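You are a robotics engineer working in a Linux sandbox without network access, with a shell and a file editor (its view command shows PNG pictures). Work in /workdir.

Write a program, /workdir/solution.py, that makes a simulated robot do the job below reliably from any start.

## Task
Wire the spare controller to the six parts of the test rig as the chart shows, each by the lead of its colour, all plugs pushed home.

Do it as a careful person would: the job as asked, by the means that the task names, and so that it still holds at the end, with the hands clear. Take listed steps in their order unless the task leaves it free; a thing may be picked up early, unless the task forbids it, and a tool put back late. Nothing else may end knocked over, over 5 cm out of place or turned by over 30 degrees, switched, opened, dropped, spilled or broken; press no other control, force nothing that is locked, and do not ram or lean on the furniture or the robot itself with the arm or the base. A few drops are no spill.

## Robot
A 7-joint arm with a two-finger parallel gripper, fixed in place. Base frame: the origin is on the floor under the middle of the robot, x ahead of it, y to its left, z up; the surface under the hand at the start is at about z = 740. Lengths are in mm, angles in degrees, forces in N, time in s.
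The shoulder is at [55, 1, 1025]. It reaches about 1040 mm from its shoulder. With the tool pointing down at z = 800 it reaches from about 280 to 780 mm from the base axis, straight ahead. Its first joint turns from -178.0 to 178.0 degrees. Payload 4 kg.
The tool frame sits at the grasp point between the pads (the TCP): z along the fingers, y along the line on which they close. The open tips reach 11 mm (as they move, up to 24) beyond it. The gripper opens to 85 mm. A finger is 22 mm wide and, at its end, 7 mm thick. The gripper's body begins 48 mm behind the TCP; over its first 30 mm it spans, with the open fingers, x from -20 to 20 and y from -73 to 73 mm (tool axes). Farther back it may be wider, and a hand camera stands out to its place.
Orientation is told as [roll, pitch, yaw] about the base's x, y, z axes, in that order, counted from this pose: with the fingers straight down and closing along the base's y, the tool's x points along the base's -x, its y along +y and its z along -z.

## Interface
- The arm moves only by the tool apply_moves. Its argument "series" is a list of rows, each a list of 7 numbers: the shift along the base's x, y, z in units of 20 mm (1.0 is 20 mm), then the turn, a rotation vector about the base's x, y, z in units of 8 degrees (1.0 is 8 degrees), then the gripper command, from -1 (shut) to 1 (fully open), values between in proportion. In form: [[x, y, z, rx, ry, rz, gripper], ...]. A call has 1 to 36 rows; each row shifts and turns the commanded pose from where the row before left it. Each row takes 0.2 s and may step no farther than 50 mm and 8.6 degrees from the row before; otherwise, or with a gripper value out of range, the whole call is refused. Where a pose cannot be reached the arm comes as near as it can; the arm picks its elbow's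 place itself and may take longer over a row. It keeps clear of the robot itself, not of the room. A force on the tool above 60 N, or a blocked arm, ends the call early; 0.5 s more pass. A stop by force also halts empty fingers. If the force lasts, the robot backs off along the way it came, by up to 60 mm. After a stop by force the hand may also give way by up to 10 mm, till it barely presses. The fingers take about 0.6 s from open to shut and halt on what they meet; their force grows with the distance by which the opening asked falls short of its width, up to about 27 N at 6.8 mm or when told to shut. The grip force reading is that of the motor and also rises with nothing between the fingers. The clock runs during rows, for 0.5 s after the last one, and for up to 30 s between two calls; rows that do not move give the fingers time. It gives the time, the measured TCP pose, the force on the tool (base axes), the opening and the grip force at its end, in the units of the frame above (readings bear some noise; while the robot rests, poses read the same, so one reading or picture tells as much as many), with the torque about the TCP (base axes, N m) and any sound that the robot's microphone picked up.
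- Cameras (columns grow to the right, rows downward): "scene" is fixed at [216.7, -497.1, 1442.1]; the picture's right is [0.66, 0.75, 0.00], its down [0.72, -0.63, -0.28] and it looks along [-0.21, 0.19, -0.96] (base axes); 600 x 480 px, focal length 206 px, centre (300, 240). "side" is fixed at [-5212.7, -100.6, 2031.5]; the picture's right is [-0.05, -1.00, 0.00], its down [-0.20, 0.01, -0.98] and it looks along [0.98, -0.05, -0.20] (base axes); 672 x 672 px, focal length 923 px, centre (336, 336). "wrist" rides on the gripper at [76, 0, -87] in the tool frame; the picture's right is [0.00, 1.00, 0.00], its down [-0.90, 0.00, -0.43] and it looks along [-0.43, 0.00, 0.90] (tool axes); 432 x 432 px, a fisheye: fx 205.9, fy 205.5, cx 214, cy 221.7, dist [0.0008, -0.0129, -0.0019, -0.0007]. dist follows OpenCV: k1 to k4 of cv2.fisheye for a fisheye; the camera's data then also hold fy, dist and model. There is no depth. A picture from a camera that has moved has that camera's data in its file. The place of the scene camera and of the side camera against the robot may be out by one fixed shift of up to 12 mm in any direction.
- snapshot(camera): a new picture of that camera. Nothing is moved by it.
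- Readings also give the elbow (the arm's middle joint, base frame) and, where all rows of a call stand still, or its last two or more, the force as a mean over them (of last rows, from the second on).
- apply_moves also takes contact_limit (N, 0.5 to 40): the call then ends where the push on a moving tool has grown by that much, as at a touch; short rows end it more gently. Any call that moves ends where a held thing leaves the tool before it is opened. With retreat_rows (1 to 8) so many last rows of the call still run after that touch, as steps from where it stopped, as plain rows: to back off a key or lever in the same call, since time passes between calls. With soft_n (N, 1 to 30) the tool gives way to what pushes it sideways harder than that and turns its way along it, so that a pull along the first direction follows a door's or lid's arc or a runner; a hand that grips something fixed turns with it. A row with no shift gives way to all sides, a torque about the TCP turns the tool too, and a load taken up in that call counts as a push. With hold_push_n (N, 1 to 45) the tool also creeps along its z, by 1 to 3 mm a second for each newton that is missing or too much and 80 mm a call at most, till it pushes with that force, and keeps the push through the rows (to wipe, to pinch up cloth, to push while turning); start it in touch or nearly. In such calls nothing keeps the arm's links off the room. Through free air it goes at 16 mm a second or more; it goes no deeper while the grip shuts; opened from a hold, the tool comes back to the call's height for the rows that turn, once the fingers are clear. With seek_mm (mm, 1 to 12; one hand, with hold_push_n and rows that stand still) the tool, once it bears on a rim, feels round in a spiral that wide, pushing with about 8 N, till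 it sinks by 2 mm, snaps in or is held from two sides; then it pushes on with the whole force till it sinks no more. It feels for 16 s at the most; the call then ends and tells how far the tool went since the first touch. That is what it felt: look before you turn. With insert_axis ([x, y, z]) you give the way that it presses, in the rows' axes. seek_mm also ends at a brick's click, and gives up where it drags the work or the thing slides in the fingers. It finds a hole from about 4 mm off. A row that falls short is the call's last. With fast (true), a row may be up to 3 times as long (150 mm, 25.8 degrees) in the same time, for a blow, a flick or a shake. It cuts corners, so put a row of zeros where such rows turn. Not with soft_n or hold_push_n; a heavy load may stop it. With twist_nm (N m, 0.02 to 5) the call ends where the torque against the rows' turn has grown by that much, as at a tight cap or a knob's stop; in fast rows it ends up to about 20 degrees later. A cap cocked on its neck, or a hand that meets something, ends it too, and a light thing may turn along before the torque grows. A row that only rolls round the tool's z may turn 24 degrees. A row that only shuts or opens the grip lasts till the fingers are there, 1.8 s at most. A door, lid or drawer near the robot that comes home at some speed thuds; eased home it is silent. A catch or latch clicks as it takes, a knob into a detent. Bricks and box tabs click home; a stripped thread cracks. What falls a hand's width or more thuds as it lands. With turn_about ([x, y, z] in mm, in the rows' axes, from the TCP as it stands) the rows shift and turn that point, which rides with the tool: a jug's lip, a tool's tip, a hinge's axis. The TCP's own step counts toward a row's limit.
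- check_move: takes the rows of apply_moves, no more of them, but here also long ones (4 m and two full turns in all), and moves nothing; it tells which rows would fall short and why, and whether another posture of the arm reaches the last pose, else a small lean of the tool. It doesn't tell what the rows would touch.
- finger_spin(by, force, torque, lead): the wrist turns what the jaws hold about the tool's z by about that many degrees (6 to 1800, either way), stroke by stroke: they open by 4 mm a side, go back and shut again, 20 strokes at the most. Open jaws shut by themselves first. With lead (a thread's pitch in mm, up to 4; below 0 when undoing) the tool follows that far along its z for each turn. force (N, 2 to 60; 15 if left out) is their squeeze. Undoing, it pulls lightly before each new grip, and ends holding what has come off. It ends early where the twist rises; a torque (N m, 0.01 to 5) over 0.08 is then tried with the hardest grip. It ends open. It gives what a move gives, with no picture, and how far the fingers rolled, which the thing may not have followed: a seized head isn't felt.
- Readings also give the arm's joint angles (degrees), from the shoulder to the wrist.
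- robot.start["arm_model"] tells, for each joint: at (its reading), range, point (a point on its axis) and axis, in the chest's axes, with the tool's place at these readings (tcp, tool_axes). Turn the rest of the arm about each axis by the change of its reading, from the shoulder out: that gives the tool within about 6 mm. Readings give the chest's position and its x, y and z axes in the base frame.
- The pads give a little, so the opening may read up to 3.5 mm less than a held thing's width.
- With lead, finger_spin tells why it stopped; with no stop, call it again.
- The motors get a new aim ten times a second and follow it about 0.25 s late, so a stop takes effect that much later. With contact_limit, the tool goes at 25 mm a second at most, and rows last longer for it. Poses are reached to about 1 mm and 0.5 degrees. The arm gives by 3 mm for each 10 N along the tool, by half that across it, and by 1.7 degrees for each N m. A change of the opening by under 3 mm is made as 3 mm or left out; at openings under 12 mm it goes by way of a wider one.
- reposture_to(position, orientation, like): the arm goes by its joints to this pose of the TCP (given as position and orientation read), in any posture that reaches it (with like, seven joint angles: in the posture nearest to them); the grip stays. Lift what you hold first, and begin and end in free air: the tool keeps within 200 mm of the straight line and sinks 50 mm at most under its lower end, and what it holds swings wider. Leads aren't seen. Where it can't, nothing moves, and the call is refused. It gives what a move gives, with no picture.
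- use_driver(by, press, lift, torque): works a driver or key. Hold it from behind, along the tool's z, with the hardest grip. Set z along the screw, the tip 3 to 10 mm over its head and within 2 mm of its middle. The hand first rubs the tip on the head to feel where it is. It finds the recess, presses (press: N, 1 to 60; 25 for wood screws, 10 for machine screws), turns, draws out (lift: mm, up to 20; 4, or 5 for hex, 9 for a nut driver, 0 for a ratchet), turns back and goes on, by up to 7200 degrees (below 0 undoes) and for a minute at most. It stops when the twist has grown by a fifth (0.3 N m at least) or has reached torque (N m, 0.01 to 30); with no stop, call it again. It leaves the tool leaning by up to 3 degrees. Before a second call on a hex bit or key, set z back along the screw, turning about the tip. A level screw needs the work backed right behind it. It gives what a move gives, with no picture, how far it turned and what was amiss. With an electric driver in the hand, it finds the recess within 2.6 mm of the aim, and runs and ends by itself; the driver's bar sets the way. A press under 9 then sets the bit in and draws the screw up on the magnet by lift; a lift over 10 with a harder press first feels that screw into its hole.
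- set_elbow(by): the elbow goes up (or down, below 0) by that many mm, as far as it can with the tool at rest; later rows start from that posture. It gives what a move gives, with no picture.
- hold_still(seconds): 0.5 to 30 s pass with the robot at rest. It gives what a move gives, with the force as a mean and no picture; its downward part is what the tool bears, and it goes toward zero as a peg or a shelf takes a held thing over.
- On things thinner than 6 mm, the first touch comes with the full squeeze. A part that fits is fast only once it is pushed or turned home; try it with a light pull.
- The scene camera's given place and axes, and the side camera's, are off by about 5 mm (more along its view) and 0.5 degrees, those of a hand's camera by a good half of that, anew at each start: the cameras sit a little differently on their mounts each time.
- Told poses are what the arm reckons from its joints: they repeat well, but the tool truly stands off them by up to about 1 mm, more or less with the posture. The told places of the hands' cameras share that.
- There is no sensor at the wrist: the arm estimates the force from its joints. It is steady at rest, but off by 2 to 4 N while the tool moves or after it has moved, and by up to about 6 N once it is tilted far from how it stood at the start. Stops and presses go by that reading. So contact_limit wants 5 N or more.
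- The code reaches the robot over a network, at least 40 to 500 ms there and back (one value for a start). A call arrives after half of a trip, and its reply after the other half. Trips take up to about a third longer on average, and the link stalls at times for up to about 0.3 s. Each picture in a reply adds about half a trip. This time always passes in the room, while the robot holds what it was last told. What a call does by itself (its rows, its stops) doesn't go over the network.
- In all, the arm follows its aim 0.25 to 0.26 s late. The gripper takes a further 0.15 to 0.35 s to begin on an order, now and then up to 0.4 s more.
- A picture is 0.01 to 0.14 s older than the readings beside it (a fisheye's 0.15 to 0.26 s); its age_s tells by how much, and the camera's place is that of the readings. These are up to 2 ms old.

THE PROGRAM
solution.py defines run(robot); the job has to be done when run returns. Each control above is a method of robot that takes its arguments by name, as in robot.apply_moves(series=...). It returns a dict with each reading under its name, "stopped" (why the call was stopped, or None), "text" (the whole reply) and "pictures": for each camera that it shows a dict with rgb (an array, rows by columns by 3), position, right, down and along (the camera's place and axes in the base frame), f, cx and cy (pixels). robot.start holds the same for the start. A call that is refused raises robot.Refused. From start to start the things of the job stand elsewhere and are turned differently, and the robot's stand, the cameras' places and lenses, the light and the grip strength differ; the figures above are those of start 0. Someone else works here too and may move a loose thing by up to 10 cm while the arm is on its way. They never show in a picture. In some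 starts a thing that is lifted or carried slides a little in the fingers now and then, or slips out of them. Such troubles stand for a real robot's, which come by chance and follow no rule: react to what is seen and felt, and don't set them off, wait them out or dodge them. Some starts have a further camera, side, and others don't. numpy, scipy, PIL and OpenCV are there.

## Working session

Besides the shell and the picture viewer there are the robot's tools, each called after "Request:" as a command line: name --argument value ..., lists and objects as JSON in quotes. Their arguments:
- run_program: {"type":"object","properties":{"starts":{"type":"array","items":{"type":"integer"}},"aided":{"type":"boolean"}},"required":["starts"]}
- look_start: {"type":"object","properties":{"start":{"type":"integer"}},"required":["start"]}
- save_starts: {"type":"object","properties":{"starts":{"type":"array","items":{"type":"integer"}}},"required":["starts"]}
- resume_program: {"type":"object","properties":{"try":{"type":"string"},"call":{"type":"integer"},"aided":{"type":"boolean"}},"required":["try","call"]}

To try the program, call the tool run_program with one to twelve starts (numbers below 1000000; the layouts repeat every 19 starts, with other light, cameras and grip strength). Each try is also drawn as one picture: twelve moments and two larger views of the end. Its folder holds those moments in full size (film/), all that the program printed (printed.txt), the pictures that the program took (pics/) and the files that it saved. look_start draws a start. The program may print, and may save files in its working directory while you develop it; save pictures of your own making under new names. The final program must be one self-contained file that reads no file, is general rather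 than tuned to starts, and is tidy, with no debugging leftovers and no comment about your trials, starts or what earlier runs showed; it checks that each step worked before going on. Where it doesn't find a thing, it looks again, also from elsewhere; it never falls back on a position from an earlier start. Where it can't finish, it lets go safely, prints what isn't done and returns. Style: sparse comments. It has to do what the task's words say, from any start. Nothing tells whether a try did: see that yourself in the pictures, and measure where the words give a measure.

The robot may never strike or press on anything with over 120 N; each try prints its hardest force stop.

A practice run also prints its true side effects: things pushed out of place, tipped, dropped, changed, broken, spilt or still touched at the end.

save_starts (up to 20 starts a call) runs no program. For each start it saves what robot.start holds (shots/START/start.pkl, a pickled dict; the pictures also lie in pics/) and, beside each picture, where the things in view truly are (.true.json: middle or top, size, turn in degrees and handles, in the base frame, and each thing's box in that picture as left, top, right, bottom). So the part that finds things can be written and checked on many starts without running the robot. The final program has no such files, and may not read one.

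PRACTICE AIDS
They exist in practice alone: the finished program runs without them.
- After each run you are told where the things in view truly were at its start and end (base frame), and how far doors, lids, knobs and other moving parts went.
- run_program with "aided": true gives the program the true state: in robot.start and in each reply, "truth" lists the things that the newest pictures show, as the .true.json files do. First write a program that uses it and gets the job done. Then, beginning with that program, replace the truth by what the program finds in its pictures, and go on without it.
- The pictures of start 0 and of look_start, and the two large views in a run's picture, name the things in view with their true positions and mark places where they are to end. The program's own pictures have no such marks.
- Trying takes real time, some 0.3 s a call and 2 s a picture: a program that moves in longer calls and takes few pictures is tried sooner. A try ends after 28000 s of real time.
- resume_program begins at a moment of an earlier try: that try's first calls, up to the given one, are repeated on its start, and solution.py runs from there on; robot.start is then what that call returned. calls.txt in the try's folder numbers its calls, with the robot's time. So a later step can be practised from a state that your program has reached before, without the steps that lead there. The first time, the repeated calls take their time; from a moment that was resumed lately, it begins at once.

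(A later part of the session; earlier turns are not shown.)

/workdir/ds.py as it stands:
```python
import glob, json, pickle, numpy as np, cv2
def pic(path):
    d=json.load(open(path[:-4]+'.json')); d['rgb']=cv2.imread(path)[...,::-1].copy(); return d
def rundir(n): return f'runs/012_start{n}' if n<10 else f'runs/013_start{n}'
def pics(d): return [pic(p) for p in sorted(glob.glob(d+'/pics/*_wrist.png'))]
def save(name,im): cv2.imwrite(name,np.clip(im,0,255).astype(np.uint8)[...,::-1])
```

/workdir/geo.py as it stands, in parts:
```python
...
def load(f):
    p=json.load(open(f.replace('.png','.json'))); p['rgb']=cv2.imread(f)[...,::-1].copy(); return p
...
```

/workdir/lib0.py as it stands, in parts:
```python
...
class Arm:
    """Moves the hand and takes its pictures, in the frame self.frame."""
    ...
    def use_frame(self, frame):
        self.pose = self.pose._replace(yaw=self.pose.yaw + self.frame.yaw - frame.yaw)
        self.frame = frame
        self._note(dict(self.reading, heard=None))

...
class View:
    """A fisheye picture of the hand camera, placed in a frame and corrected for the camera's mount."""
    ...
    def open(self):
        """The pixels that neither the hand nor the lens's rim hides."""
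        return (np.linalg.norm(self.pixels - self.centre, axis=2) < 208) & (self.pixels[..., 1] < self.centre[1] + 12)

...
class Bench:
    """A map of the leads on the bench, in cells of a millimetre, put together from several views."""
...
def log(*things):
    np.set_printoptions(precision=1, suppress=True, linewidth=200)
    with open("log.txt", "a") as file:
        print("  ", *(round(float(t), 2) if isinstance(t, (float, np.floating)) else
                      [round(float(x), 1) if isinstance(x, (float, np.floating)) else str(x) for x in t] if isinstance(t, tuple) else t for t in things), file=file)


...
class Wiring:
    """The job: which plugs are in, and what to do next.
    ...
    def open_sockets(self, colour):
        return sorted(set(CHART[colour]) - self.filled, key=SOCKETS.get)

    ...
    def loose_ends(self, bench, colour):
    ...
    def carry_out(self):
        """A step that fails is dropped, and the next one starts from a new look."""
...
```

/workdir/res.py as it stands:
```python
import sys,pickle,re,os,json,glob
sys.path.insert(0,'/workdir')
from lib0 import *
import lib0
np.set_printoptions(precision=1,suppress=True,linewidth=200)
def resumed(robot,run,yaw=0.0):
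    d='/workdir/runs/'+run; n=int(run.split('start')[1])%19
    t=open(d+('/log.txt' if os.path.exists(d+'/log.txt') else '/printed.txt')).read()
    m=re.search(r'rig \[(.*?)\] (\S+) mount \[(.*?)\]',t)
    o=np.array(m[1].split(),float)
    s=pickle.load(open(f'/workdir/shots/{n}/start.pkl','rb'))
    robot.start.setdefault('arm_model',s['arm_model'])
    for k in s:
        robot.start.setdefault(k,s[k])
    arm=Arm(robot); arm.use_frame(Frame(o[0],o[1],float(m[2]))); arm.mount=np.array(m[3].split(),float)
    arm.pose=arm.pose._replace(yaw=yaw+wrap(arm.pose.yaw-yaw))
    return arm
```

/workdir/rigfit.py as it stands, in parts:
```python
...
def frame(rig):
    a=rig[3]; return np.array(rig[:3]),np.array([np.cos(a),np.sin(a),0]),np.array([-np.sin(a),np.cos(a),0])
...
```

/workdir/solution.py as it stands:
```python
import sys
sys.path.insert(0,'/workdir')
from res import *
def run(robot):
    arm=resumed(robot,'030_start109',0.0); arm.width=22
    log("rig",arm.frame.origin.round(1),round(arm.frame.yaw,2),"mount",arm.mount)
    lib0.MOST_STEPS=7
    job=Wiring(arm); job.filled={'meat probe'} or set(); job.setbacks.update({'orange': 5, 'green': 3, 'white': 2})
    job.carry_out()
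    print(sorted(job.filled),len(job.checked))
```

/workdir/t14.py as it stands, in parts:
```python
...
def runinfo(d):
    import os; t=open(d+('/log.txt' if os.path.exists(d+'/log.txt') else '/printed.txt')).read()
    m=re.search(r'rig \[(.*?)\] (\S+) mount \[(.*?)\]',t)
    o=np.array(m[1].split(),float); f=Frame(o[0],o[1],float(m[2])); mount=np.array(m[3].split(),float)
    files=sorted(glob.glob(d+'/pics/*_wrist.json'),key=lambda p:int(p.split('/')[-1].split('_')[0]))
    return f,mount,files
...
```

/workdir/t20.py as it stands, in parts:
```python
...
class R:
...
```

Request:
resume_program --try "030_start109" --call 246

```text
start 109: the program ran to its end; ended at 937 s after 197 calls; force stops 0; side effects: none; picture: runs/032_start109/film.png
truly, at the start (base frame, mm): blue lead middle [339.0, 388.0, 743.0]; blue plug middle [303.0, 661.0, 746.0], turned 178.0 degrees; blue plug middle [370.0, 115.0, 746.0], turned -135.0 degrees; red lead middle [235.0, 409.0, 743.0]; red plug middle [235.0, 685.0, 746.0], turned 143.0 degrees; red plug middle [234.0, 133.0, 746.0], turned 150.0 degrees; orange lead middle [493.0, 424.0, 743.0]; orange plug middle [497.0, 700.0, 746.0], turned 58.0 degrees; orange plug middle [489.0, 149.0, 746.0], turned 102.0 degrees; yellow lead middle [349.0, 132.0, 743.0]; yellow plug middle [388.0, 405.0, 746.0], turned 175.0 degrees; yellow plug middle [310.0, -141.0, 746.0], turned 77.0 degrees; green lead middle [446.0, 301.0, 743.0]; green plug middle [476.0, 577.0, 746.0], turned -17.0 degrees; green plug middle [417.0, 25.0, 746.0], turned -175.0 degrees; white lead middle [400.0, 218.0, 743.0]
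truly, at the end (base frame, mm): blue lead middle [339.0, 388.0, 743.0]; blue plug middle [303.0, 662.0, 746.0], turned 82.0 degrees; blue plug middle [370.0, 115.0, 746.0], turned -113.0 degrees; red lead middle [235.0, 409.0, 743.0]; red plug middle [235.0, 685.0, 746.0], turned 143.0 degrees; red plug middle [234.0, 133.0, 746.0], turned 150.0 degrees; orange lead middle [469.0, 308.0, 772.0]; orange plug middle [515.0, 477.0, 785.0], turned -89.0 degrees; orange plug middle [516.0, 312.0, 785.0], turned 90.0 degrees; yellow lead middle [345.0, 130.0, 743.0]; yellow plug middle [382.0, 403.0, 746.0], turned 121.0 degrees; yellow plug middle [310.0, -143.0, 746.0], turned 157.0 degrees; green lead middle [377.0, 183.0, 760.0]; green plug middle [518.0, 224.0, 785.0], turned 56.0 degrees; green plug middle [518.0, 103.0, 785.0], turned 39.0 degrees; white lead middle [388.0, 75.0, 761.0]
['igniter', 'meat probe', 'pit sensor', 'port 3', 'port 5', 'port 6'] 1
```

```bash
cd /workdir; python3 sm.py runs/032_start109 | cut -c1-260 | head -40; python3 sm.py runs/031_start109 | cut -c1-200 | head -30; python3 mkres.py 030_start101 15 8
```

```text
rig [528.9 289.3 740. ] -0.1 mount [ 2.3  1.4  4.1 -0.3  0.1 -0.1]
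#0 544.1 orange port 3 None False hidden [orange HANGS] | drag 87 at(-234.6 -177.8 2 -157.5 4 ) roll0.0 to(-129.1 -120.8 29.3) yaw -157.5>-157.5 | pinch 2.6
#1 604.4 white port 6 [white [-62 2.8 6 ] 52.0 0.0] True | close [-61.7 3.4 4.4] 51.2 4.9] 0.09 | way False 1120 | way True 216 | pinch 11.9 | hole port 6 0.0 [-0.3 0.6 -0 ] | push [ 1.7 0.7 -1.5] True
#2 659.7 orange port 3 [orange [-272.8 -196.2 6 ] -165.9 0.0] True | close [-272.7 -198.3 7.9] -167.7 -6.4] 0.01 | way False 0 | pinch 11.9 | hole port 3 0.0 [-0 1 -0] | push [-0.5 0.1 -0.2] True
#3 726.8 orange igniter [orange [-56.2 200.1 6 ] 100.7 0.0] False | drag 16 at(-56.2 200.1 6 100.7 12 ) roll-8.0 to(-154.4 181.5 29.3) yaw 100.7>37.6 | pinch 13.2
#4 769.9 orange igniter [orange [-150.9 180.2 6 ] 84.2 0.0] True | close [-152 179.9 6.7] 83.6 -0.7] 0.02 | way False 0 | pinch 12.9 | hole igniter 0.0 [-0.7 0.6 -0 ] | push [ 1.5 1.5 -1.1] True
#5 824.8 green port 5 [green [-115.2 170.2 6 ] 72.5 0.0] True | close [-115.2 170.8 6.1] 73.5 1.5] 0.0 | way False 0 | pinch 11.9 | hole port 5 0.0 [-0.4 0.6 -0 ] | push [ 0.7 0.3 -0.7] True
#6 876.2 green pit sensor [green [-121.3 -396.1 6 ] -137.8 0.0] True hidden [red] | close [-120.6 -395.8 6.5] -137.7 1.0] 0.01 | way False 0 | pinch 11.9 | hole pit sensor 0.0 [ 0.3 0.6 -0 ] | push [-5.3 0.4 -2.1] False | rock 0 [ 9.2 -185.7 43.2] 14.4 [-21.2 
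rig [528.9 289.3 740. ] -0.1 mount [ 2.3  1.4  4.1 -0.3  0.1 -0.1]
#0 544.7 orange igniter [orange [-66.7 193.9 6 ] 80.5 0.0] True hidden [orange HANGS] | close [-66.9 194.8 6 ] 81.1 -0.4] 0.01 | way False 0 | pinch 11.9 | hole igniter 0.0 [-0.9 0.8 -0 ] | push [ 0.6
#1 603.2 orange port 3 None False hidden [orange HANGS] | drag 115 at(-270.1 -46.7 2 -147.6 4 ) roll0.0 to(-95.7 172.3 29.3) yaw -147.6>-134.7 | pinch 2.3
#2 668.7 orange port 3 None False hidden [orange HANGS] | drag 175 at(-286.9 37.1 2 -153.6 4 ) roll0.0 to(-146.8 179.9 29.3) yaw -153.6>-140.1 | pinch 2.3
#3 732.2 orange port 3 None False hidden [orange HANGS] | drag 312 at(-277.7 86.7 2 152.7 4 ) roll0.0 to(-100.5 -43.7 29.3) yaw 152.7>138.6 | pinch 3.3
#4 786.6 orange port 3 None False hidden [orange HANGS] | drag 313 at(-252.3 46.6 2 176 4 ) roll0.0 to(-127.9 319.6 29.3) yaw -4.0>61.6 | pinch 2.6
#5 832.4 orange port 3 None False hidden [orange HANGS] | drag 412 at(-245.9 221.5 2 -179.2 4 ) roll0.0 to(-103.1 28.6 29.3) yaw 180.8>156.0 | pinch 2.6
#6 894.3 orange port 3 None False hidden [orange HANGS] | drag 367 at(-277.2 121.9 2 162.8 4 ) roll0.0 to(-87.6 10.4 29.3) yaw 162.8>148.7 | pinch 3.3
#7 949.2 orange port 3 [orange [-185.4 73.6 6 ] -114.6 0.0] True | close [-177 95.3 9.3] 77.6 -9.7] 0.24 | TROUBLE Blocked(the plug is not to be seen there) None []
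#8 991.8 orange port 3 None False hidden [orange HANGS] | drag 386 at(-292.8 72.4 2 177.6 4 ) roll0.0 to(-83.9 227.3 29.3) yaw -2.4>40.5 | pinch 2.6
#9 1041.8 white port 6 [white [-189.4 77.5 6 ] 82.7 0.0] True | close [-191.2 76.9 5.9] 84.5 4.4] 0.1 | way False 2312 | way True 808 | TROUBLE Blocked(there is no room for the fingers) None []
#10 1079.7 white port 6 [white [-189.5 77.8 6 ] 82.4 0.0] False | drag 79 at(-203 -41.6 2 81.9 4 ) roll0.0 to(-219.4 -200.7 29.3) yaw 81.9>81.9 | pinch 3.3
#11 1124.5 white port 6 [white [-199.9 -81.6 6 ] 59.0 0.0] True | close [-199.5 -81.4 5.1] 57.5 2.1] 0.09 | way False 72 | pinch 11.9 | hole port 6 0.0 [-0.9 0.6 -0 ] | push [ 1.4 0.2 -1.3] True
#12 1184.7 orange port 3 [orange [-238.8 216.8 6 ] -102.0 0.0] True | close [-238.7 215.6 6.2] -102.9 -1.3] 0.01 | way False 608 | way True 176 | pinch 11.9 | hole port 3 0.0 [-0.2 0.7 -0 ] | push [ 0
#13 1249.7 green port 5 [green [-176.7 183.2 6 ] 100.0 0.0] True | close [-177.6 183.3 6.5] 101.0 1.6] 0.01 | way False 0 | pinch 11.9 | hole port 5 0.0 [-0.5 0.7 -0 ] | push [ 0.6 0.5 -0.6] True
#14 1303.9 green pit sensor [green [-122.4 -419 6 ] -144.5 0.0] True | close [-121.9 -418.8 6.3] -144.1 0.3] 0.01 | way False 0 | pinch 11.9 | STOP 1333.5 stopped in row 4: the held thing left the too
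#15 1355.5 green pit sensor [green [ -29.8 -469.6 6 ] -86.4 0.0] True | close [ -29.7 -469.7 6.1] -86.4 0.8] 0.01 | way False 0 | pinch 11.9 | hole pit sensor 0.0 [-0 0.4 -0 ] | push [ 0.5 0.4 -0.7] T
#16 1413.0 blue fan [blue [-227.9 372.5 6 ] 93.7 0.0] True | close [-229.3 371.9 6.1] 93.3 0.8] 0.01 | way False 0 | pinch 11.9 | hole fan 0.0 [-1.1 0.9 -0 ] | push [ 0.1 0.6 -0.6] True
#17 1469.2 blue port 1 [blue [-165.5 -191.2 6 ] -85.9 0.0] False fenced | drag 122 at(-169.3 -62.6 2 -83 4 ) roll0.0 to(-251.8 74.5 29.3) yaw -83.0>-61.8 | pinch 2.6
#18 1522.4 blue port 1 [blue [-194.8 -42.7 6 ] -61.8 0.0] True | close [-194.2 -42.2 7.6] -61.7 -2.8] 0.0 | way False 320 | way True 24 | pinch 11.9 | hole port 1 0.0 [-0.4 1.2 -0 ] | push [ 0.9 1 -1.
#19 1579.5 yellow auger [yellow [-199.6 -294.3 6 ] -91.0 0.0] True | close [-199.7 -294.9 6.9] -90.7 1.3] 0.02 | way False 0 | pinch 11.9 | hole auger 0.0 [ 0.2 0.7 -0 ] | push [ 0.8 0.2 -1 ] True
#20 1639.0 yellow port 4 [yellow [-195.2 182.6 6 ] 82.3 0.0] False fenced | drag 147 at(-198.5 15.2 2 90 4 ) roll0.0 to(-198.6 -164.8 29.3) yaw 90.0>90.0 | pinch 2.3
#21 1688.6 yellow port 4 [yellow [-205.6 2.3 6 ] 95.7 0.0] True | close [-206.7 3.5 5.6] 96.0 0.4] 0.02 | way False 8 | pinch 11.9 | hole port 4 0.0 [ 0.1 0.7 -0 ] | push [ 0 0.2 -0.2] True
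#22 1747.5 red port 2 [red [-288.6 -134.7 6 ] -114.0 0.0] True | close [-288.3 -136.3 6.7] -113.5 0.9] 0.0 | way False 16 | pinch 11.9 | hole port 2 0.0 [-0.2 0.6 -0 ] | push [ 0.1 0.5 -0.9] True
#23 1811.6 red battery None False hidden [red] | drag 47 at(-299.6 403.4 2 96.5 4 ) roll0.0 to(-175.5 302.5 29.3) yaw 96.5>136.7 | pinch 3.3
#24 1858.8 red battery [red [-137.4 338.7 6 ] 48.8 0.0] True | close [-137.8 338.5 5.7] 49.2 1.0] 0.0 | way False 0 | pinch 11.9 | hole battery 12.0 [-1.2 1 -0 ] | push [ 0.2 0.5 -0.6] True
  checks fan:0.43 ignit:0.89 port1:0.72 port2:0.7 port3:1.17 port4:0.55 port5:0.93 port6:0.9 pitse:0.24 auger:0.6 meatp:0.25
call 464 {'meat probe', 'port 6', 'pit sensor', 'port 3', 'port 5'} Counter({'orange': 0, 'white': 0, 'green': 0})
```

Request:
resume_program --try "030_start101" --call 464

```text
start 101: the program ran to its end; ended at 1276 s after 213 calls; force stops 0; side effects: none; picture: runs/033_start101/film.png
truly, at the start (base frame, mm): blue lead middle [376.0, 276.0, 743.0]; blue plug middle [387.0, 552.0, 746.0], turned 79.0 degrees; blue plug middle [365.0, 1.0, 746.0], turned 156.0 degrees; red lead middle [296.0, 273.0, 743.0]; red plug middle [325.0, 545.0, 746.0], turned 172.0 degrees; red plug middle [264.0, 2.0, 746.0], turned 18.0 degrees; orange lead middle [475.0, 356.0, 743.0]; orange plug middle [465.0, 631.0, 746.0], turned 53.0 degrees; orange plug middle [482.0, 81.0, 746.0], turned 103.0 degrees; yellow lead middle [326.0, 190.0, 743.0]; yellow plug middle [286.0, 457.0, 746.0], turned 28.0 degrees; yellow plug middle [295.0, -79.0, 746.0], turned 162.0 degrees; green lead middle [385.0, 168.0, 743.0]; green plug middle [402.0, 445.0, 746.0], turned 2.0 degrees; green plug middle [369.0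, -110.0, 746.0], turned 171.0 degrees; white lead middle [443.0, 123.0, 743.0]
truly, at the end (base frame, mm): red lead middle [242.0, 306.0, 743.0]; red plug middle [273.0, 44.0, 746.0], turned 16.0 degrees; yellow lead middle [322.0, 143.0, 753.0]; yellow plug middle [300.0, -76.0, 746.0], turned 178.0 degrees; green lead middle [443.0, 209.0, 767.0]; green plug middle [518.0, 54.0, 785.0], turned 124.0 degrees; white lead middle [386.0, -9.0, 757.0]; white plug middle [518.0, -127.0, 785.0], turned -152.0 degrees
Planning anew: there is no room for the fingers.
Planning anew: there is no room for the fingers.
['fan', 'igniter', 'meat probe', 'pit sensor', 'port 1', 'port 3', 'port 4', 'port 5', 'port 6'] 0
```

```bash
cd /workdir; python3 sm.py runs/033_start101 | cut -c1-260 | head -40; head -5 runs/031_start109/calls.txt; grep -n "60[0-4]\.[0-9]" runs/031_start109/calls.txt | cut -c1-100; cat res.py
```

```text
rig [528.8 240.4 740. ] -0.14 mount [ 2.2  1.1  0.2 -0.2 -0.1  0.1]
#0 876.3 orange igniter None False hidden [orange HANGS] | drag 320 at(-223.2 -63.3 2 -124.1 4 ) roll0.0 to(-80.2 200.4 29.3) yaw -124.1>-124.1 | pinch 3.1
#1 932.8 orange igniter None False hidden [orange HANGS] | drag 153 at(-236.8 -10.9 2 -143.3 4 ) roll0.0 to(-120.1 243.6 29.3) yaw -143.3>-120.1 | pinch 2.4
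#2 992.0 orange igniter [orange [-184.1 193.4 6 ] -161.0 0.0] True | close [-182.8 193.9 7 ] -161.4 1.7] 0.0 | way False 0 | pinch 12.5 | hole igniter 0.0 [-0.2 0.2 -0 ] | push [-0.3 -0.7 -0.5] True
#3 1051.4 blue port 1 [blue [-187 -235 6] -107.0 0.0] True | close [-187.3 -235.5 6.9] -107.3 1.5] 0.0 | way False 344 | way True 48 | pinch 12.0 | hole port 1 0.0 [ 0.1 0.4 -0 ] | push [ 0.1 -0.4 -0.7] True
#4 1111.0 blue fan [blue [-135.9 496.4 6 ] 89.6 0.0] True | close [-136.1 496.9 6.1] 90.3 1.9] 0.0 | way False 0 | pinch 12.5 | hole fan 0.0 [ 0 0.3 -0 ] | push [-1.8 -0.9 0.1] True
#5 1161.1 red port 2 [red [-256.1 -181.4 6 ] -77.7 0.0] True | close [-256.1 -182.2 6.6] -77.3 1.8] 0.01 | way False 2848 | way True None | TROUBLE Blocked(there is no room for the fingers) None []
#6 1198.2 yellow port 4 [yellow [-278.4 259.8 6 ] 70.0 0.0] True | close [-278 260.5 6.1] 69.0 0.6] 0.01 | way False 168 | way True 0 | pinch 12.0 | hole port 4 0.0 [ 0.1 0.2 -0 ] | push [-0.5 -0.6 -0 ] True
#7 1259.0 yellow auger [yellow [-228.7 -316.4 6 ] -89.9 0.0] True | close [-228.5 -316 7 ] -89.2 1.8] 0.0 | way False 88 | way True None | TROUBLE Blocked(there is no room for the fingers) None []
1 1.0 s apply_moves
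2 21.0 s reposture_to
3 23.4 s apply_moves
4 24.3 s snapshot
5 26.8 s set_elbow
278:278 600.2 s apply_moves
279:279 601.9 s set_elbow
280:280 603.2 s apply_moves
281:281 604.2 s snapshot
745:745 1600.2 s apply_moves
746:746 1602.4 s apply_moves
747:747 1603.3 s snapshot
748:748 1604.6 s apply_moves
import sys,pickle,re,os,json,glob
sys.path.insert(0,'/workdir')
from lib0 import *
import lib0
np.set_printoptions(precision=1,suppress=True,linewidth=200)
def resumed(robot,run,yaw=0.0):
    d='/workdir/runs/'+run; n=int(run.split('start')[1])%19
    t=open(d+('/log.txt' if os.path.exists(d+'/log.txt') else '/printed.txt')).read()
    m=re.search(r'rig \[(.*?)\] (\S+) mount \[(.*?)\]',t)
    o=np.array(m[1].split(),float)
    s=pickle.load(open(f'/workdir/shots/{n}/start.pkl','rb'))
    robot.start.setdefault('arm_model',s['arm_model'])
    for k in s:
        robot.start.setdefault(k,s[k])
    arm=Arm(robot); arm.use_frame(Frame(o[0],o[1],float(m[2]))); arm.mount=np.array(m[3].split(),float)
    arm.pose=arm.pose._replace(yaw=yaw+wrap(arm.pose.yaw-yaw))
    return arm
```

```bash
cd /workdir; cat > solution.py <<'EOF'
import sys
sys.path.insert(0,'/workdir')
from res import *
def run(robot):
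    arm=resumed(robot,'030_start109',0.0); arm.width=22
    log("rig",arm.frame.origin.round(1),round(arm.frame.yaw,2),"mount",arm.mount)
    lib0.MOST_STEPS=8
    job=Wiring(arm); job.filled={'meat probe','igniter'}
    job.carry_out()
    print(sorted(job.filled),len(job.checked))
EOF
sed -n 270,284p runs/031_start109/calls.txt
```

```text
270 583.0 s snapshot
271 587.2 s apply_moves
272 588.9 s apply_moves
273 590.4 s apply_moves
274 592.9 s apply_moves
275 593.8 s snapshot
276 596.8 s apply_moves
277 597.6 s snapshot
278 600.2 s apply_moves
279 601.9 s set_elbow
280 603.2 s apply_moves
281 604.2 s snapshot
282 610.9 s apply_moves
283 612.7 s set_elbow
284 614.8 s apply_moves
```

Request:
resume_program --try "031_start109" --call 280

```text
start 109: the program ran to its end; ended at 981 s after 157 calls; force stops 0; side effects: wire red lead a on the floor; wire red lead b on the floor; picture: runs/034_start109/film.png
truly, at the start (base frame, mm): blue lead middle [339.0, 388.0, 743.0]; blue plug middle [303.0, 661.0, 746.0], turned 178.0 degrees; blue plug middle [370.0, 115.0, 746.0], turned -135.0 degrees; red lead middle [235.0, 409.0, 743.0]; red plug middle [235.0, 685.0, 746.0], turned 143.0 degrees; red plug middle [234.0, 133.0, 746.0], turned 150.0 degrees; orange lead middle [493.0, 424.0, 743.0]; orange plug middle [497.0, 700.0, 746.0], turned 58.0 degrees; orange plug middle [489.0, 149.0, 746.0], turned 102.0 degrees; yellow lead middle [349.0, 132.0, 743.0]; yellow plug middle [388.0, 405.0, 746.0], turned 175.0 degrees; yellow plug middle [310.0, -141.0, 746.0], turned 77.0 degrees; green lead middle [446.0, 301.0, 743.0]; green plug middle [476.0, 577.0, 746.0], turned -17.0 degrees; green plug middle [417.0, 25.0, 746.0],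 turned -175.0 degrees; white lead middle [400.0, 218.0, 743.0]
truly, at the end (base frame, mm): blue lead middle [326.0, 387.0, 743.0]; blue plug middle [303.0, 661.0, 746.0], turned 149.0 degrees; blue plug middle [326.0, 112.0, 746.0], turned -43.0 degrees; orange lead middle [218.0, 89.0, 559.0]; orange plug middle [299.0, 87.0, 749.0], turned 99.0 degrees; yellow lead middle [315.0, 128.0, 743.0]; yellow plug middle [347.0, 396.0, 746.0], turned 17.0 degrees; yellow plug middle [310.0, -141.0, 746.0], turned 157.0 degrees; green lead middle [400.0, 183.0, 743.0]; green plug middle [345.0, 454.0, 746.0], turned -178.0 degrees; green plug middle [410.0, -87.0, 746.0], turned 169.0 degrees; white lead middle [380.0, 122.0, 750.0]; white plug middle [335.0, 391.0, 746.0], turned -1.0 degrees; white plug middle [518.0, -77.0, 785.0], turned -150.0 degrees
Planning anew: the plug is not to be seen there.
Planning anew: the fingers shut to 3.3 mm.
Planning anew: the hand met something.
Planning anew: the lead can't be pinched anywhere.
['meat probe'] 0
```

```bash
cd /workdir; python3 sm.py runs/034_start109 | cut -c1-360 | head -40; cat sv.py | head -40; python3 sv.py runs/034_start109 "[0,1,2,3,4,5]" 1.2
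```

```text
rig [528.9 289.3 740. ] -0.1 mount [ 2.3  1.4  4.1 -0.3  0.1 -0.1]
#0 615.5 orange port 3 None False hidden [red orange HANGS] | drag 174 at(-269 -54.4 2 -144.4 4 ) roll0.0 to(-90.2 -74.5 29.3) yaw -144.4>-173.1 | pinch 2.3
#1 677.2 orange port 3 [orange [-143.7 61 6 ] -121.2 0.0] True | close [-142.8 60.9 7.8] -116.9 -3.9] 1.0 | TROUBLE Blocked(the plug is not to be seen there) None [thud thud]
#2 717.8 orange port 3 [orange [-142.3 63.7 6 ] -123.6 0.0] False | drag 67 at(-101.7 123.2 2 -133.3 4 ) roll0.0 to(-192 230.3 29.3) yaw -133.3>-71.1 | pinch 2.3 | POP
#2 753.8 check igniter | pinch 3.3 | TROUBLE Blocked(the fingers shut to 3.3 mm) None [thud thud]
  checks meatp:1.85
#3 812.9 orange port 3 None False hidden [orange HANGS] | drag 525 at(-174 -293.8 2 172.3 4 ) roll0.0 to(-116.5 162.6 29.3) yaw -187.7>-141.4 | pinch 2.3 | TROUBLE Stuck(the hand met something) None [thud thud]
#4 881.4 orange port 3 None False hidden [orange HANGS] | drag 373 at(-295.1 121.2 2 -155.3 4 ) roll0.0 to(-97.1 -294 29.3) yaw -155.3>-222.1 | pinch 2.3
#5 964.4 orange port 3 None False hidden [orange HANGS] | TROUBLE Stuck("the lead cant be pinched anywhere") None [thud thud]
"""sv.py rundir [every] : survey maps of a run -> v/a.png"""
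import sys,re
from lib0 import *
from ds import *
d=sys.argv[1]
import os; t=open(d+('/log.txt' if os.path.exists(d+'/log.txt') else '/printed.txt')).read()
m=re.search(r'rig \[(.*?)\] (\S+) mount \[(.*?)\]',t)
o=np.array(m[1].split(),float); f=Frame(o[0],o[1],float(m[2])); mount=np.array(m[3].split(),float)
files=sorted(glob.glob(d+'/pics/*_wrist.json'),key=lambda p:int(p.split('/')[-1].split('_')[0]))
S=[p for p in files[5 if "rig [" in t and "shoulder" in t else 0:] if abs(json.load(open(p))['position'][2]-1020)<6]
G=[S[i:i+3] for i in range(0,len(S)-2,3)]
sel=eval(sys.argv[2]) if len(sys.argv)>2 else range(len(G))
sc=float(sys.argv[3]) if len(sys.argv)>3 else 1.8
ims=[]
for k in sel:
    pts=grid(np.arange(30,-325,-sc),np.arange(540,-470,-sc),4)
    best=np.zeros(pts.shape[:2]); out=np.zeros(pts.shape)
    for p in G[k]:
        v=View(pic(p[:-5]+'.png'),f,mount); w=(v.sample(pts,v.open)>0.9)/np.linalg.norm(pts-v.at,axis=2)
        m=w>best; out[m]=v.sample(pts)[m]*1.25; best[m]=w[m]
    out=np.ascontiguousarray(out); cv2.putText(out,f'{k} #{G[k][0].split("/")[-1][:4]}',(5,out.shape[0]-8),0,0.6,(255,255,0),1)
    ims.append(out)
c=max(1,1750//ims[0].shape[1])
while len(ims)%c: ims.append(ims[0]*0)
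save('v/a.png',np.vstack([np.hstack(ims[i:i+c]) for i in range(0,len(ims),c)]))
```

View /workdir/v/a.png

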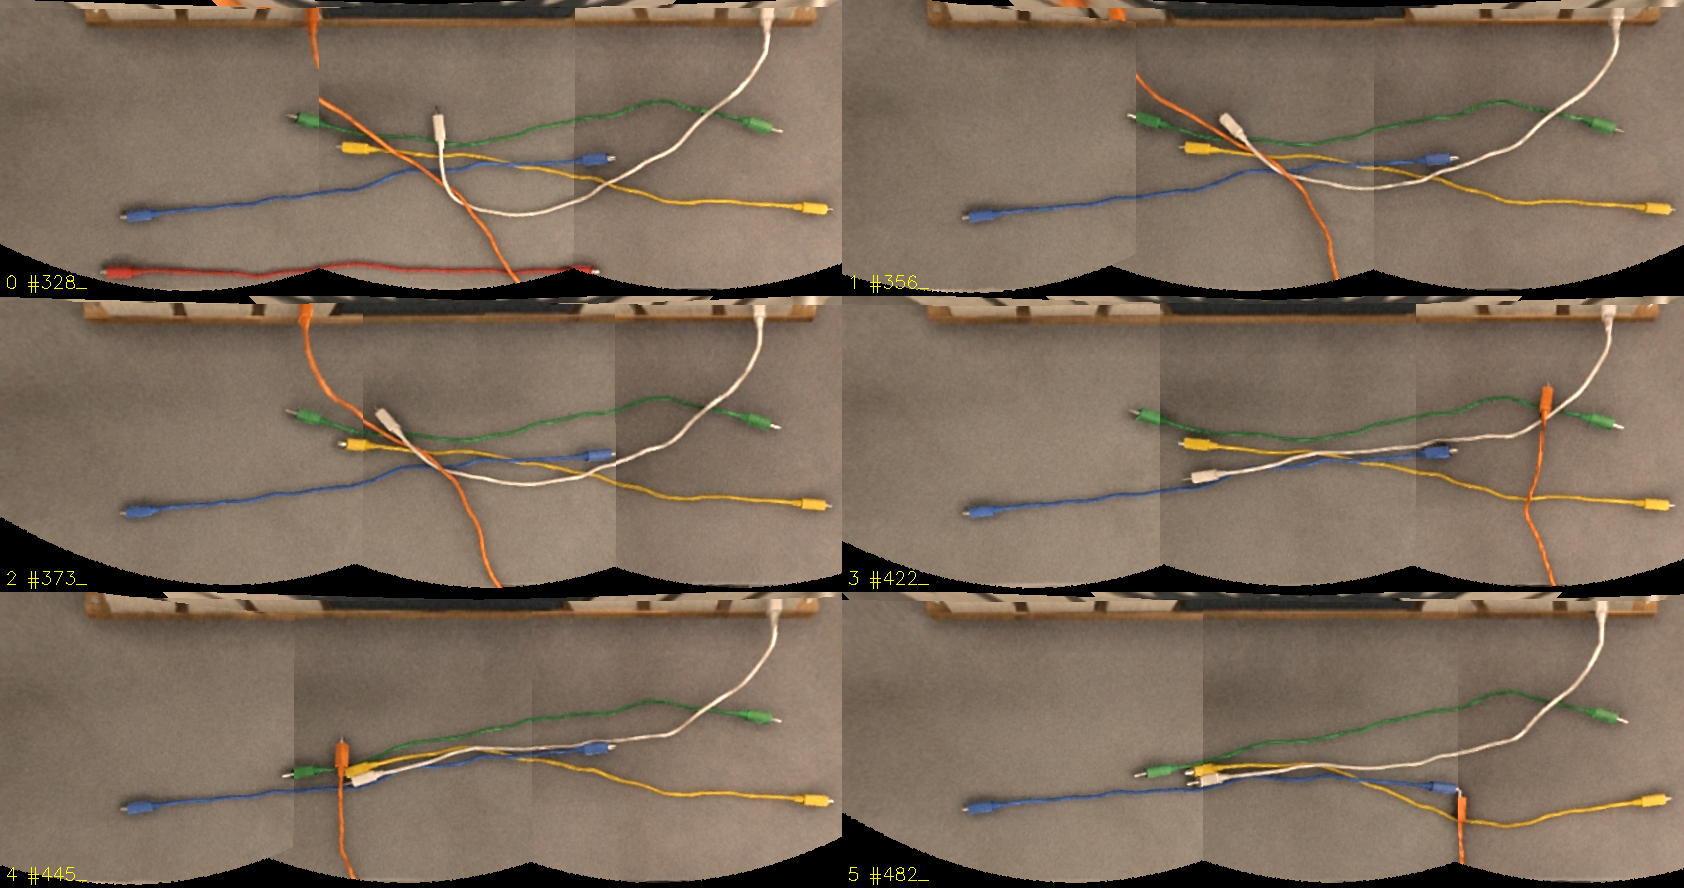

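```bash
cd /workdir; cat t34.py; cat t20.py; cat ds.py; ls runs | tail -30
```

```text
"""replay the choices of logged runs"""
from t20 import *
np.set_printoptions(precision=0,suppress=True,linewidth=200)
for d in sys.argv[1:]:
    t=open(d+'/log.txt').read(); f,mount,files=runinfo(d)
    J=[json.load(open(p)) for p in files]; Z=[j['position'][2] for j in J]
    last=[i for i in range(5,len(J)) if abs(Z[i]-1020)<6 and (i+1==len(J) or abs(Z[i+1]-1020)>=6)]
    A=re.split(r'\nT ',t)[1:]
    if len([s for s in A if ' check ' not in s.split('\n')[0]])!=len(last): print(d,'skipped'); continue
    arm=Arm(R(int(d.split('start')[1])%19)); arm.use_frame(f); arm.mount=mount; arm.width=22
    job=Wiring(arm); k=-1
    for s in A:
        h=s.split('\n')[0]
        if ' check ' in h:
            if 'shut to 0' in s: job.filled.discard(h.split(' check ')[1])
            continue
        k+=1; i=last[k]
        b=Bench([View(pic(files[j][:-5]+'.png'),f,mount) for j in range(i-2,i+1) if abs(Z[j]-1020)<6])
        ends=[e for c in CHART for e in job.loose_ends(b,c)]
        e=job.choose(b,ends)
        m=re.match(r"(\S+) (\w+) ([a-z 0-9]+?) (None|\['\w+', '\[(.*?)\]'.*?\]) (True|False) (fenced)? hidden (.*)",h)
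        hid=str([x.colour for x in ends if not x.plug])
        if (e.colour,e.socket,str(job.takeable(e)))!=(m[2],m[3],m[6]) or any(x.hangs for x in ends) or hid!=m[8]:
            print(d[5:],k,'was',m[2],m[3],m[6],m[8],'now',e.colour,e.socket,job.takeable(e),e.fence.any(),hid,[(x.colour,x.track[0,:2]) for x in ends if x.hangs],dict(+job.setbacks),flush=True)
        c=m[2]; job.setbacks[c]+=1
        if m[6]=='True':
            at=np.array(m[5].split(),float)
            if 'TROUBLE Blocked' in s or ('carry failed' in s and job.setbacks[c]%3==0): job.blocked[c].append(at)
            elif 'TROUBLE' not in s: job.filled.add(m[3]); job.setbacks[c]=0
        else: job.blocked[c].clear()
"""offline: fence + plan on survey k of a run, with the filled sockets read from the log"""
import sys,lib0,time
from t14 import *
lib0.log=lambda *a:print('   ',*a)
class R:
    def __init__(s,n): s.start=pickle.load(open(f'shots/{n}/start.pkl','rb'))
def state(d,k):
    f,mount,files=runinfo(d)
    S=[p for p in files[5*("start109" not in d or "030" in d):] if abs(json.load(open(p))['position'][2]-1020)<6]
    import os; t=open(d+('/log.txt' if os.path.exists(d+'/log.txt') else '/printed.txt')).read()
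    steps=[s for s in re.split(r'\nT ',t)[1:] if ' check ' not in s.split('\n')[0]]
    arm=Arm(R(int(d.split('start')[1])%19)); arm.use_frame(f); arm.mount=mount; arm.width=22
    job=Wiring(arm)
    for s in steps[:k]:
        if 'hole' in s and 'TROUBLE' not in s: job.filled.add(re.search(r'hole (.*?) \d+\.',s)[1])
    for s in re.split(r'\nT ',t[:t.index(steps[k])])[1:]:
        if ' check ' in s.split('\n')[0] and 'shut to 0' in s: job.filled.discard(s.split('\n')[0].split(' check ')[1])
        elif 'hole' in s and 'TROUBLE' not in s: job.filled.add(re.search(r'hole (.*?) \d+\.',s)[1])
    return arm,job,Bench([View(pic(p[:-5]+'.png'),f,mount) for p in S[3*k:3*k+3]])
def draw(b,ends,plan=None):
    im=np.choose(b.source[...,None],[v.sample(b.cells) for v in b.views])*1.2
    im=np.ascontiguousarray(im,np.float32); P=lambda p:tuple(int(x) for x in b._index(p)[::-1])
    for e in ends:
        im[e.fence>0]*=[1,0.6,0.6]
        for p in e.track[::2]: cv2.circle(im,P(p),1,(0,255,255),-1)
        if e.plug: cv2.circle(im,P(e.plug.at),14,(0,255,255),1)
    if plan: cv2.arrowedLine(im,P(plan[0].at),P(plan[2].at),(255,0,255),2,tipLength=0.1)
    return im[::-1,::-1]
if __name__=='__main__':
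    np.set_printoptions(precision=0,suppress=True,linewidth=200)
    ims=[]
    for a in sys.argv[1:]:
        d,k=a.split(':'); arm,job,b=state('runs/'+d,int(k)); t=time.time()
        ends=[e for c in CHART for e in job.loose_ends(b,c)]
        e=job.choose(b,ends); print(a,e.colour,e.socket,job.takeable(e),e.fence.any(),e.hangs,len(e.track))
        plan=None if job.takeable(e) else plan_drag(arm,b,e,job.finished)
        print(round(time.time()-t,1)); ims.append(draw(b,[e],plan))
    ims+=[ims[0]*0]*(len(ims)%2)
    save('v/a.png',cv2.resize(np.vstack([np.hstack(ims[i:i+2]) for i in range(0,len(ims),2)]),None,fx=0.65,fy=0.65,interpolation=cv2.INTER_AREA))
import glob, json, pickle, numpy as np, cv2
def pic(path):
    d=json.load(open(path[:-4]+'.json')); d['rgb']=cv2.imread(path)[...,::-1].copy(); return d
def rundir(n): return f'runs/012_start{n}' if n<10 else f'runs/013_start{n}'
def pics(d): return [pic(p) for p in sorted(glob.glob(d+'/pics/*_wrist.png'))]
def save(name,im): cv2.imwrite(name,np.clip(im,0,255).astype(np.uint8)[...,::-1])
027_start76
027_start78
027_start79
027_start81
027_start83
027_start85
027_start87
027_start88
027_start89
027_start90
027_start91
027_start94
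028_start90
029_start90
030_start100
030_start101
030_start102
030_start104
030_start106
030_start107
030_start109
030_start110
030_start128
030_start90
030_start95
030_start97
031_start109
032_start109
033_start101
034_start109
```

```bash
cd /workdir; cat > t35.py <<'EOF'
"""track lengths of anchored ends"""
from t20 import *
import lib0
lib0.log=lambda *a:None
for d in sys.argv[1:]:
    t=open(d+'/log.txt').read(); f,mount,files=runinfo(d)
    J=[json.load(open(p)) for p in files]; Z=[j['position'][2] for j in J]
    last=[i for i in range(5,len(J)) if abs(Z[i]-1020)<6 and (i+1==len(J) or abs(Z[i+1]-1020)>=6)]
    A=re.split(r'\nT ',t)[1:]
    if len([s for s in A if ' check ' not in s.split('\n')[0]])!=len(last): print(d,'skipped'); continue
    arm=Arm(R(int(d.split('start')[1])%19)); arm.use_frame(f); arm.mount=mount; arm.width=22
    job=Wiring(arm); k=-1; out=[]
    for s in A:
        h=s.split('\n')[0]
        if ' check ' in h:
            if 'shut to 0' in s: job.filled.discard(h.split(' check ')[1])
            continue
        k+=1; i=last[k]
        m=re.match(r"(\S+) (\w+) ([a-z 0-9]+?) (None|\['\w+', '\[(.*?)\]'.*?\]) (True|False) (fenced)? hidden (.*)",h)
        if len(job.open_sockets(m[2]))==1:
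            b=Bench([View(pic(files[j][:-5]+'.png'),f,mount) for j in range(i-2,i+1) if abs(Z[j]-1020)<6])
            out+=[f"{4*len(e.track)}{'' if e.plug else 'h'}" for e in job.loose_ends(b,m[2])]
        if m[6]=='True' and 'TROUBLE' not in s: job.filled.add(m[3])
    print(d[5:],*out,flush=True)
EOF
(python3 t35.py runs/030_start{100,101,102,104,106,107} > o1.txt &  python3 t35.py runs/030_start{110,128,90,95,97} runs/027_start9{1,4} > o2.txt; wait); cat o1.txt o2.txt
```

```text
030_start100 224 232 500 496 188 496 500 496 496 504 504 516 504 508
030_start101 508 508 508 508 512 468 504 520 512 500 512 320h 316h 404h 360h 312h 308h 340h 248h 504 508 508 508 520 504 508 500 492 500 484 364h 448h 484
030_start102 492 504 508 496 492 504 508 504 524 508 508 500
030_start104 488 504 500 504 524 504 496 512 504 516 520h 488h 500
030_start106 508 504 500 504 500 504 504 500 504 508 516 512 508
030_start107 504 168 160 508 508 508 504 524 508 500 508 500 508 500 504 508 376h 268 508 508 500 504 496 504
030_start110 500 228 500 500 512 508 504 492 500 496 508 500
030_start128 496 496 504 504 508 504 248 504 516 504 496 500 512 508 508 512
030_start90 496 500 492 492 228 500 516 508 512 520 504 512 516 496 496 508 504 508
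030_start95 540h 504 496 500 508 504 508 504 504 508 512 512
030_start97 504 524 504 508 512 516 500 508 500 508 548h 504 500
027_start91 492 504 504 500 508 504 520 508 512 524 508 504 504
027_start94 516 508 500 504 500 512 500 500 504 508
```

```bash
cd /workdir; sed -e "s/out+=\[f.*/out+=[f'{d[5:]}:{k}({m[6]})' for e in job.loose_ends(b,m[2]) if e.plug and len(e.track)<100]/" t35.py > t36.py; (python3 t36.py runs/030_start{100,107} > o1.txt &  python3 t36.py runs/030_start{110,128,90} > o2.txt; wait); cat o1.txt o2.txt
```

```text
030_start100 030_start100:3(False) 030_start100:4(True) 030_start100:8(True)
030_start107 030_start107:2(True) 030_start107:3(False) 030_start107:32(True)
030_start110 030_start110:4(True)
030_start128 030_start128:11(True)
030_start90 030_start90:9(True)
```

```bash
cd /workdir; python3 t20.py 030_start100:3 030_start100:8 030_start107:3 030_start107:32 030_start110:4 030_start128:11 030_start90:9 030_start107:2 | cut -c1-200
```

```text
030_start100:3 green pit sensor False False False 56
1.5
030_start100:8 blue port 1 True False False 47
1.3
030_start107:3 orange port 3 True False False 40
1.3
030_start107:32 blue port 1 True False False 67
0.3
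030_start110:4 orange igniter True False False 57
1.3
030_start128:11 green pit sensor True False False 62
0.8
030_start90:9 green pit sensor True False False 57
1.1
030_start107:2 orange port 3 True False False 42
1.6
```

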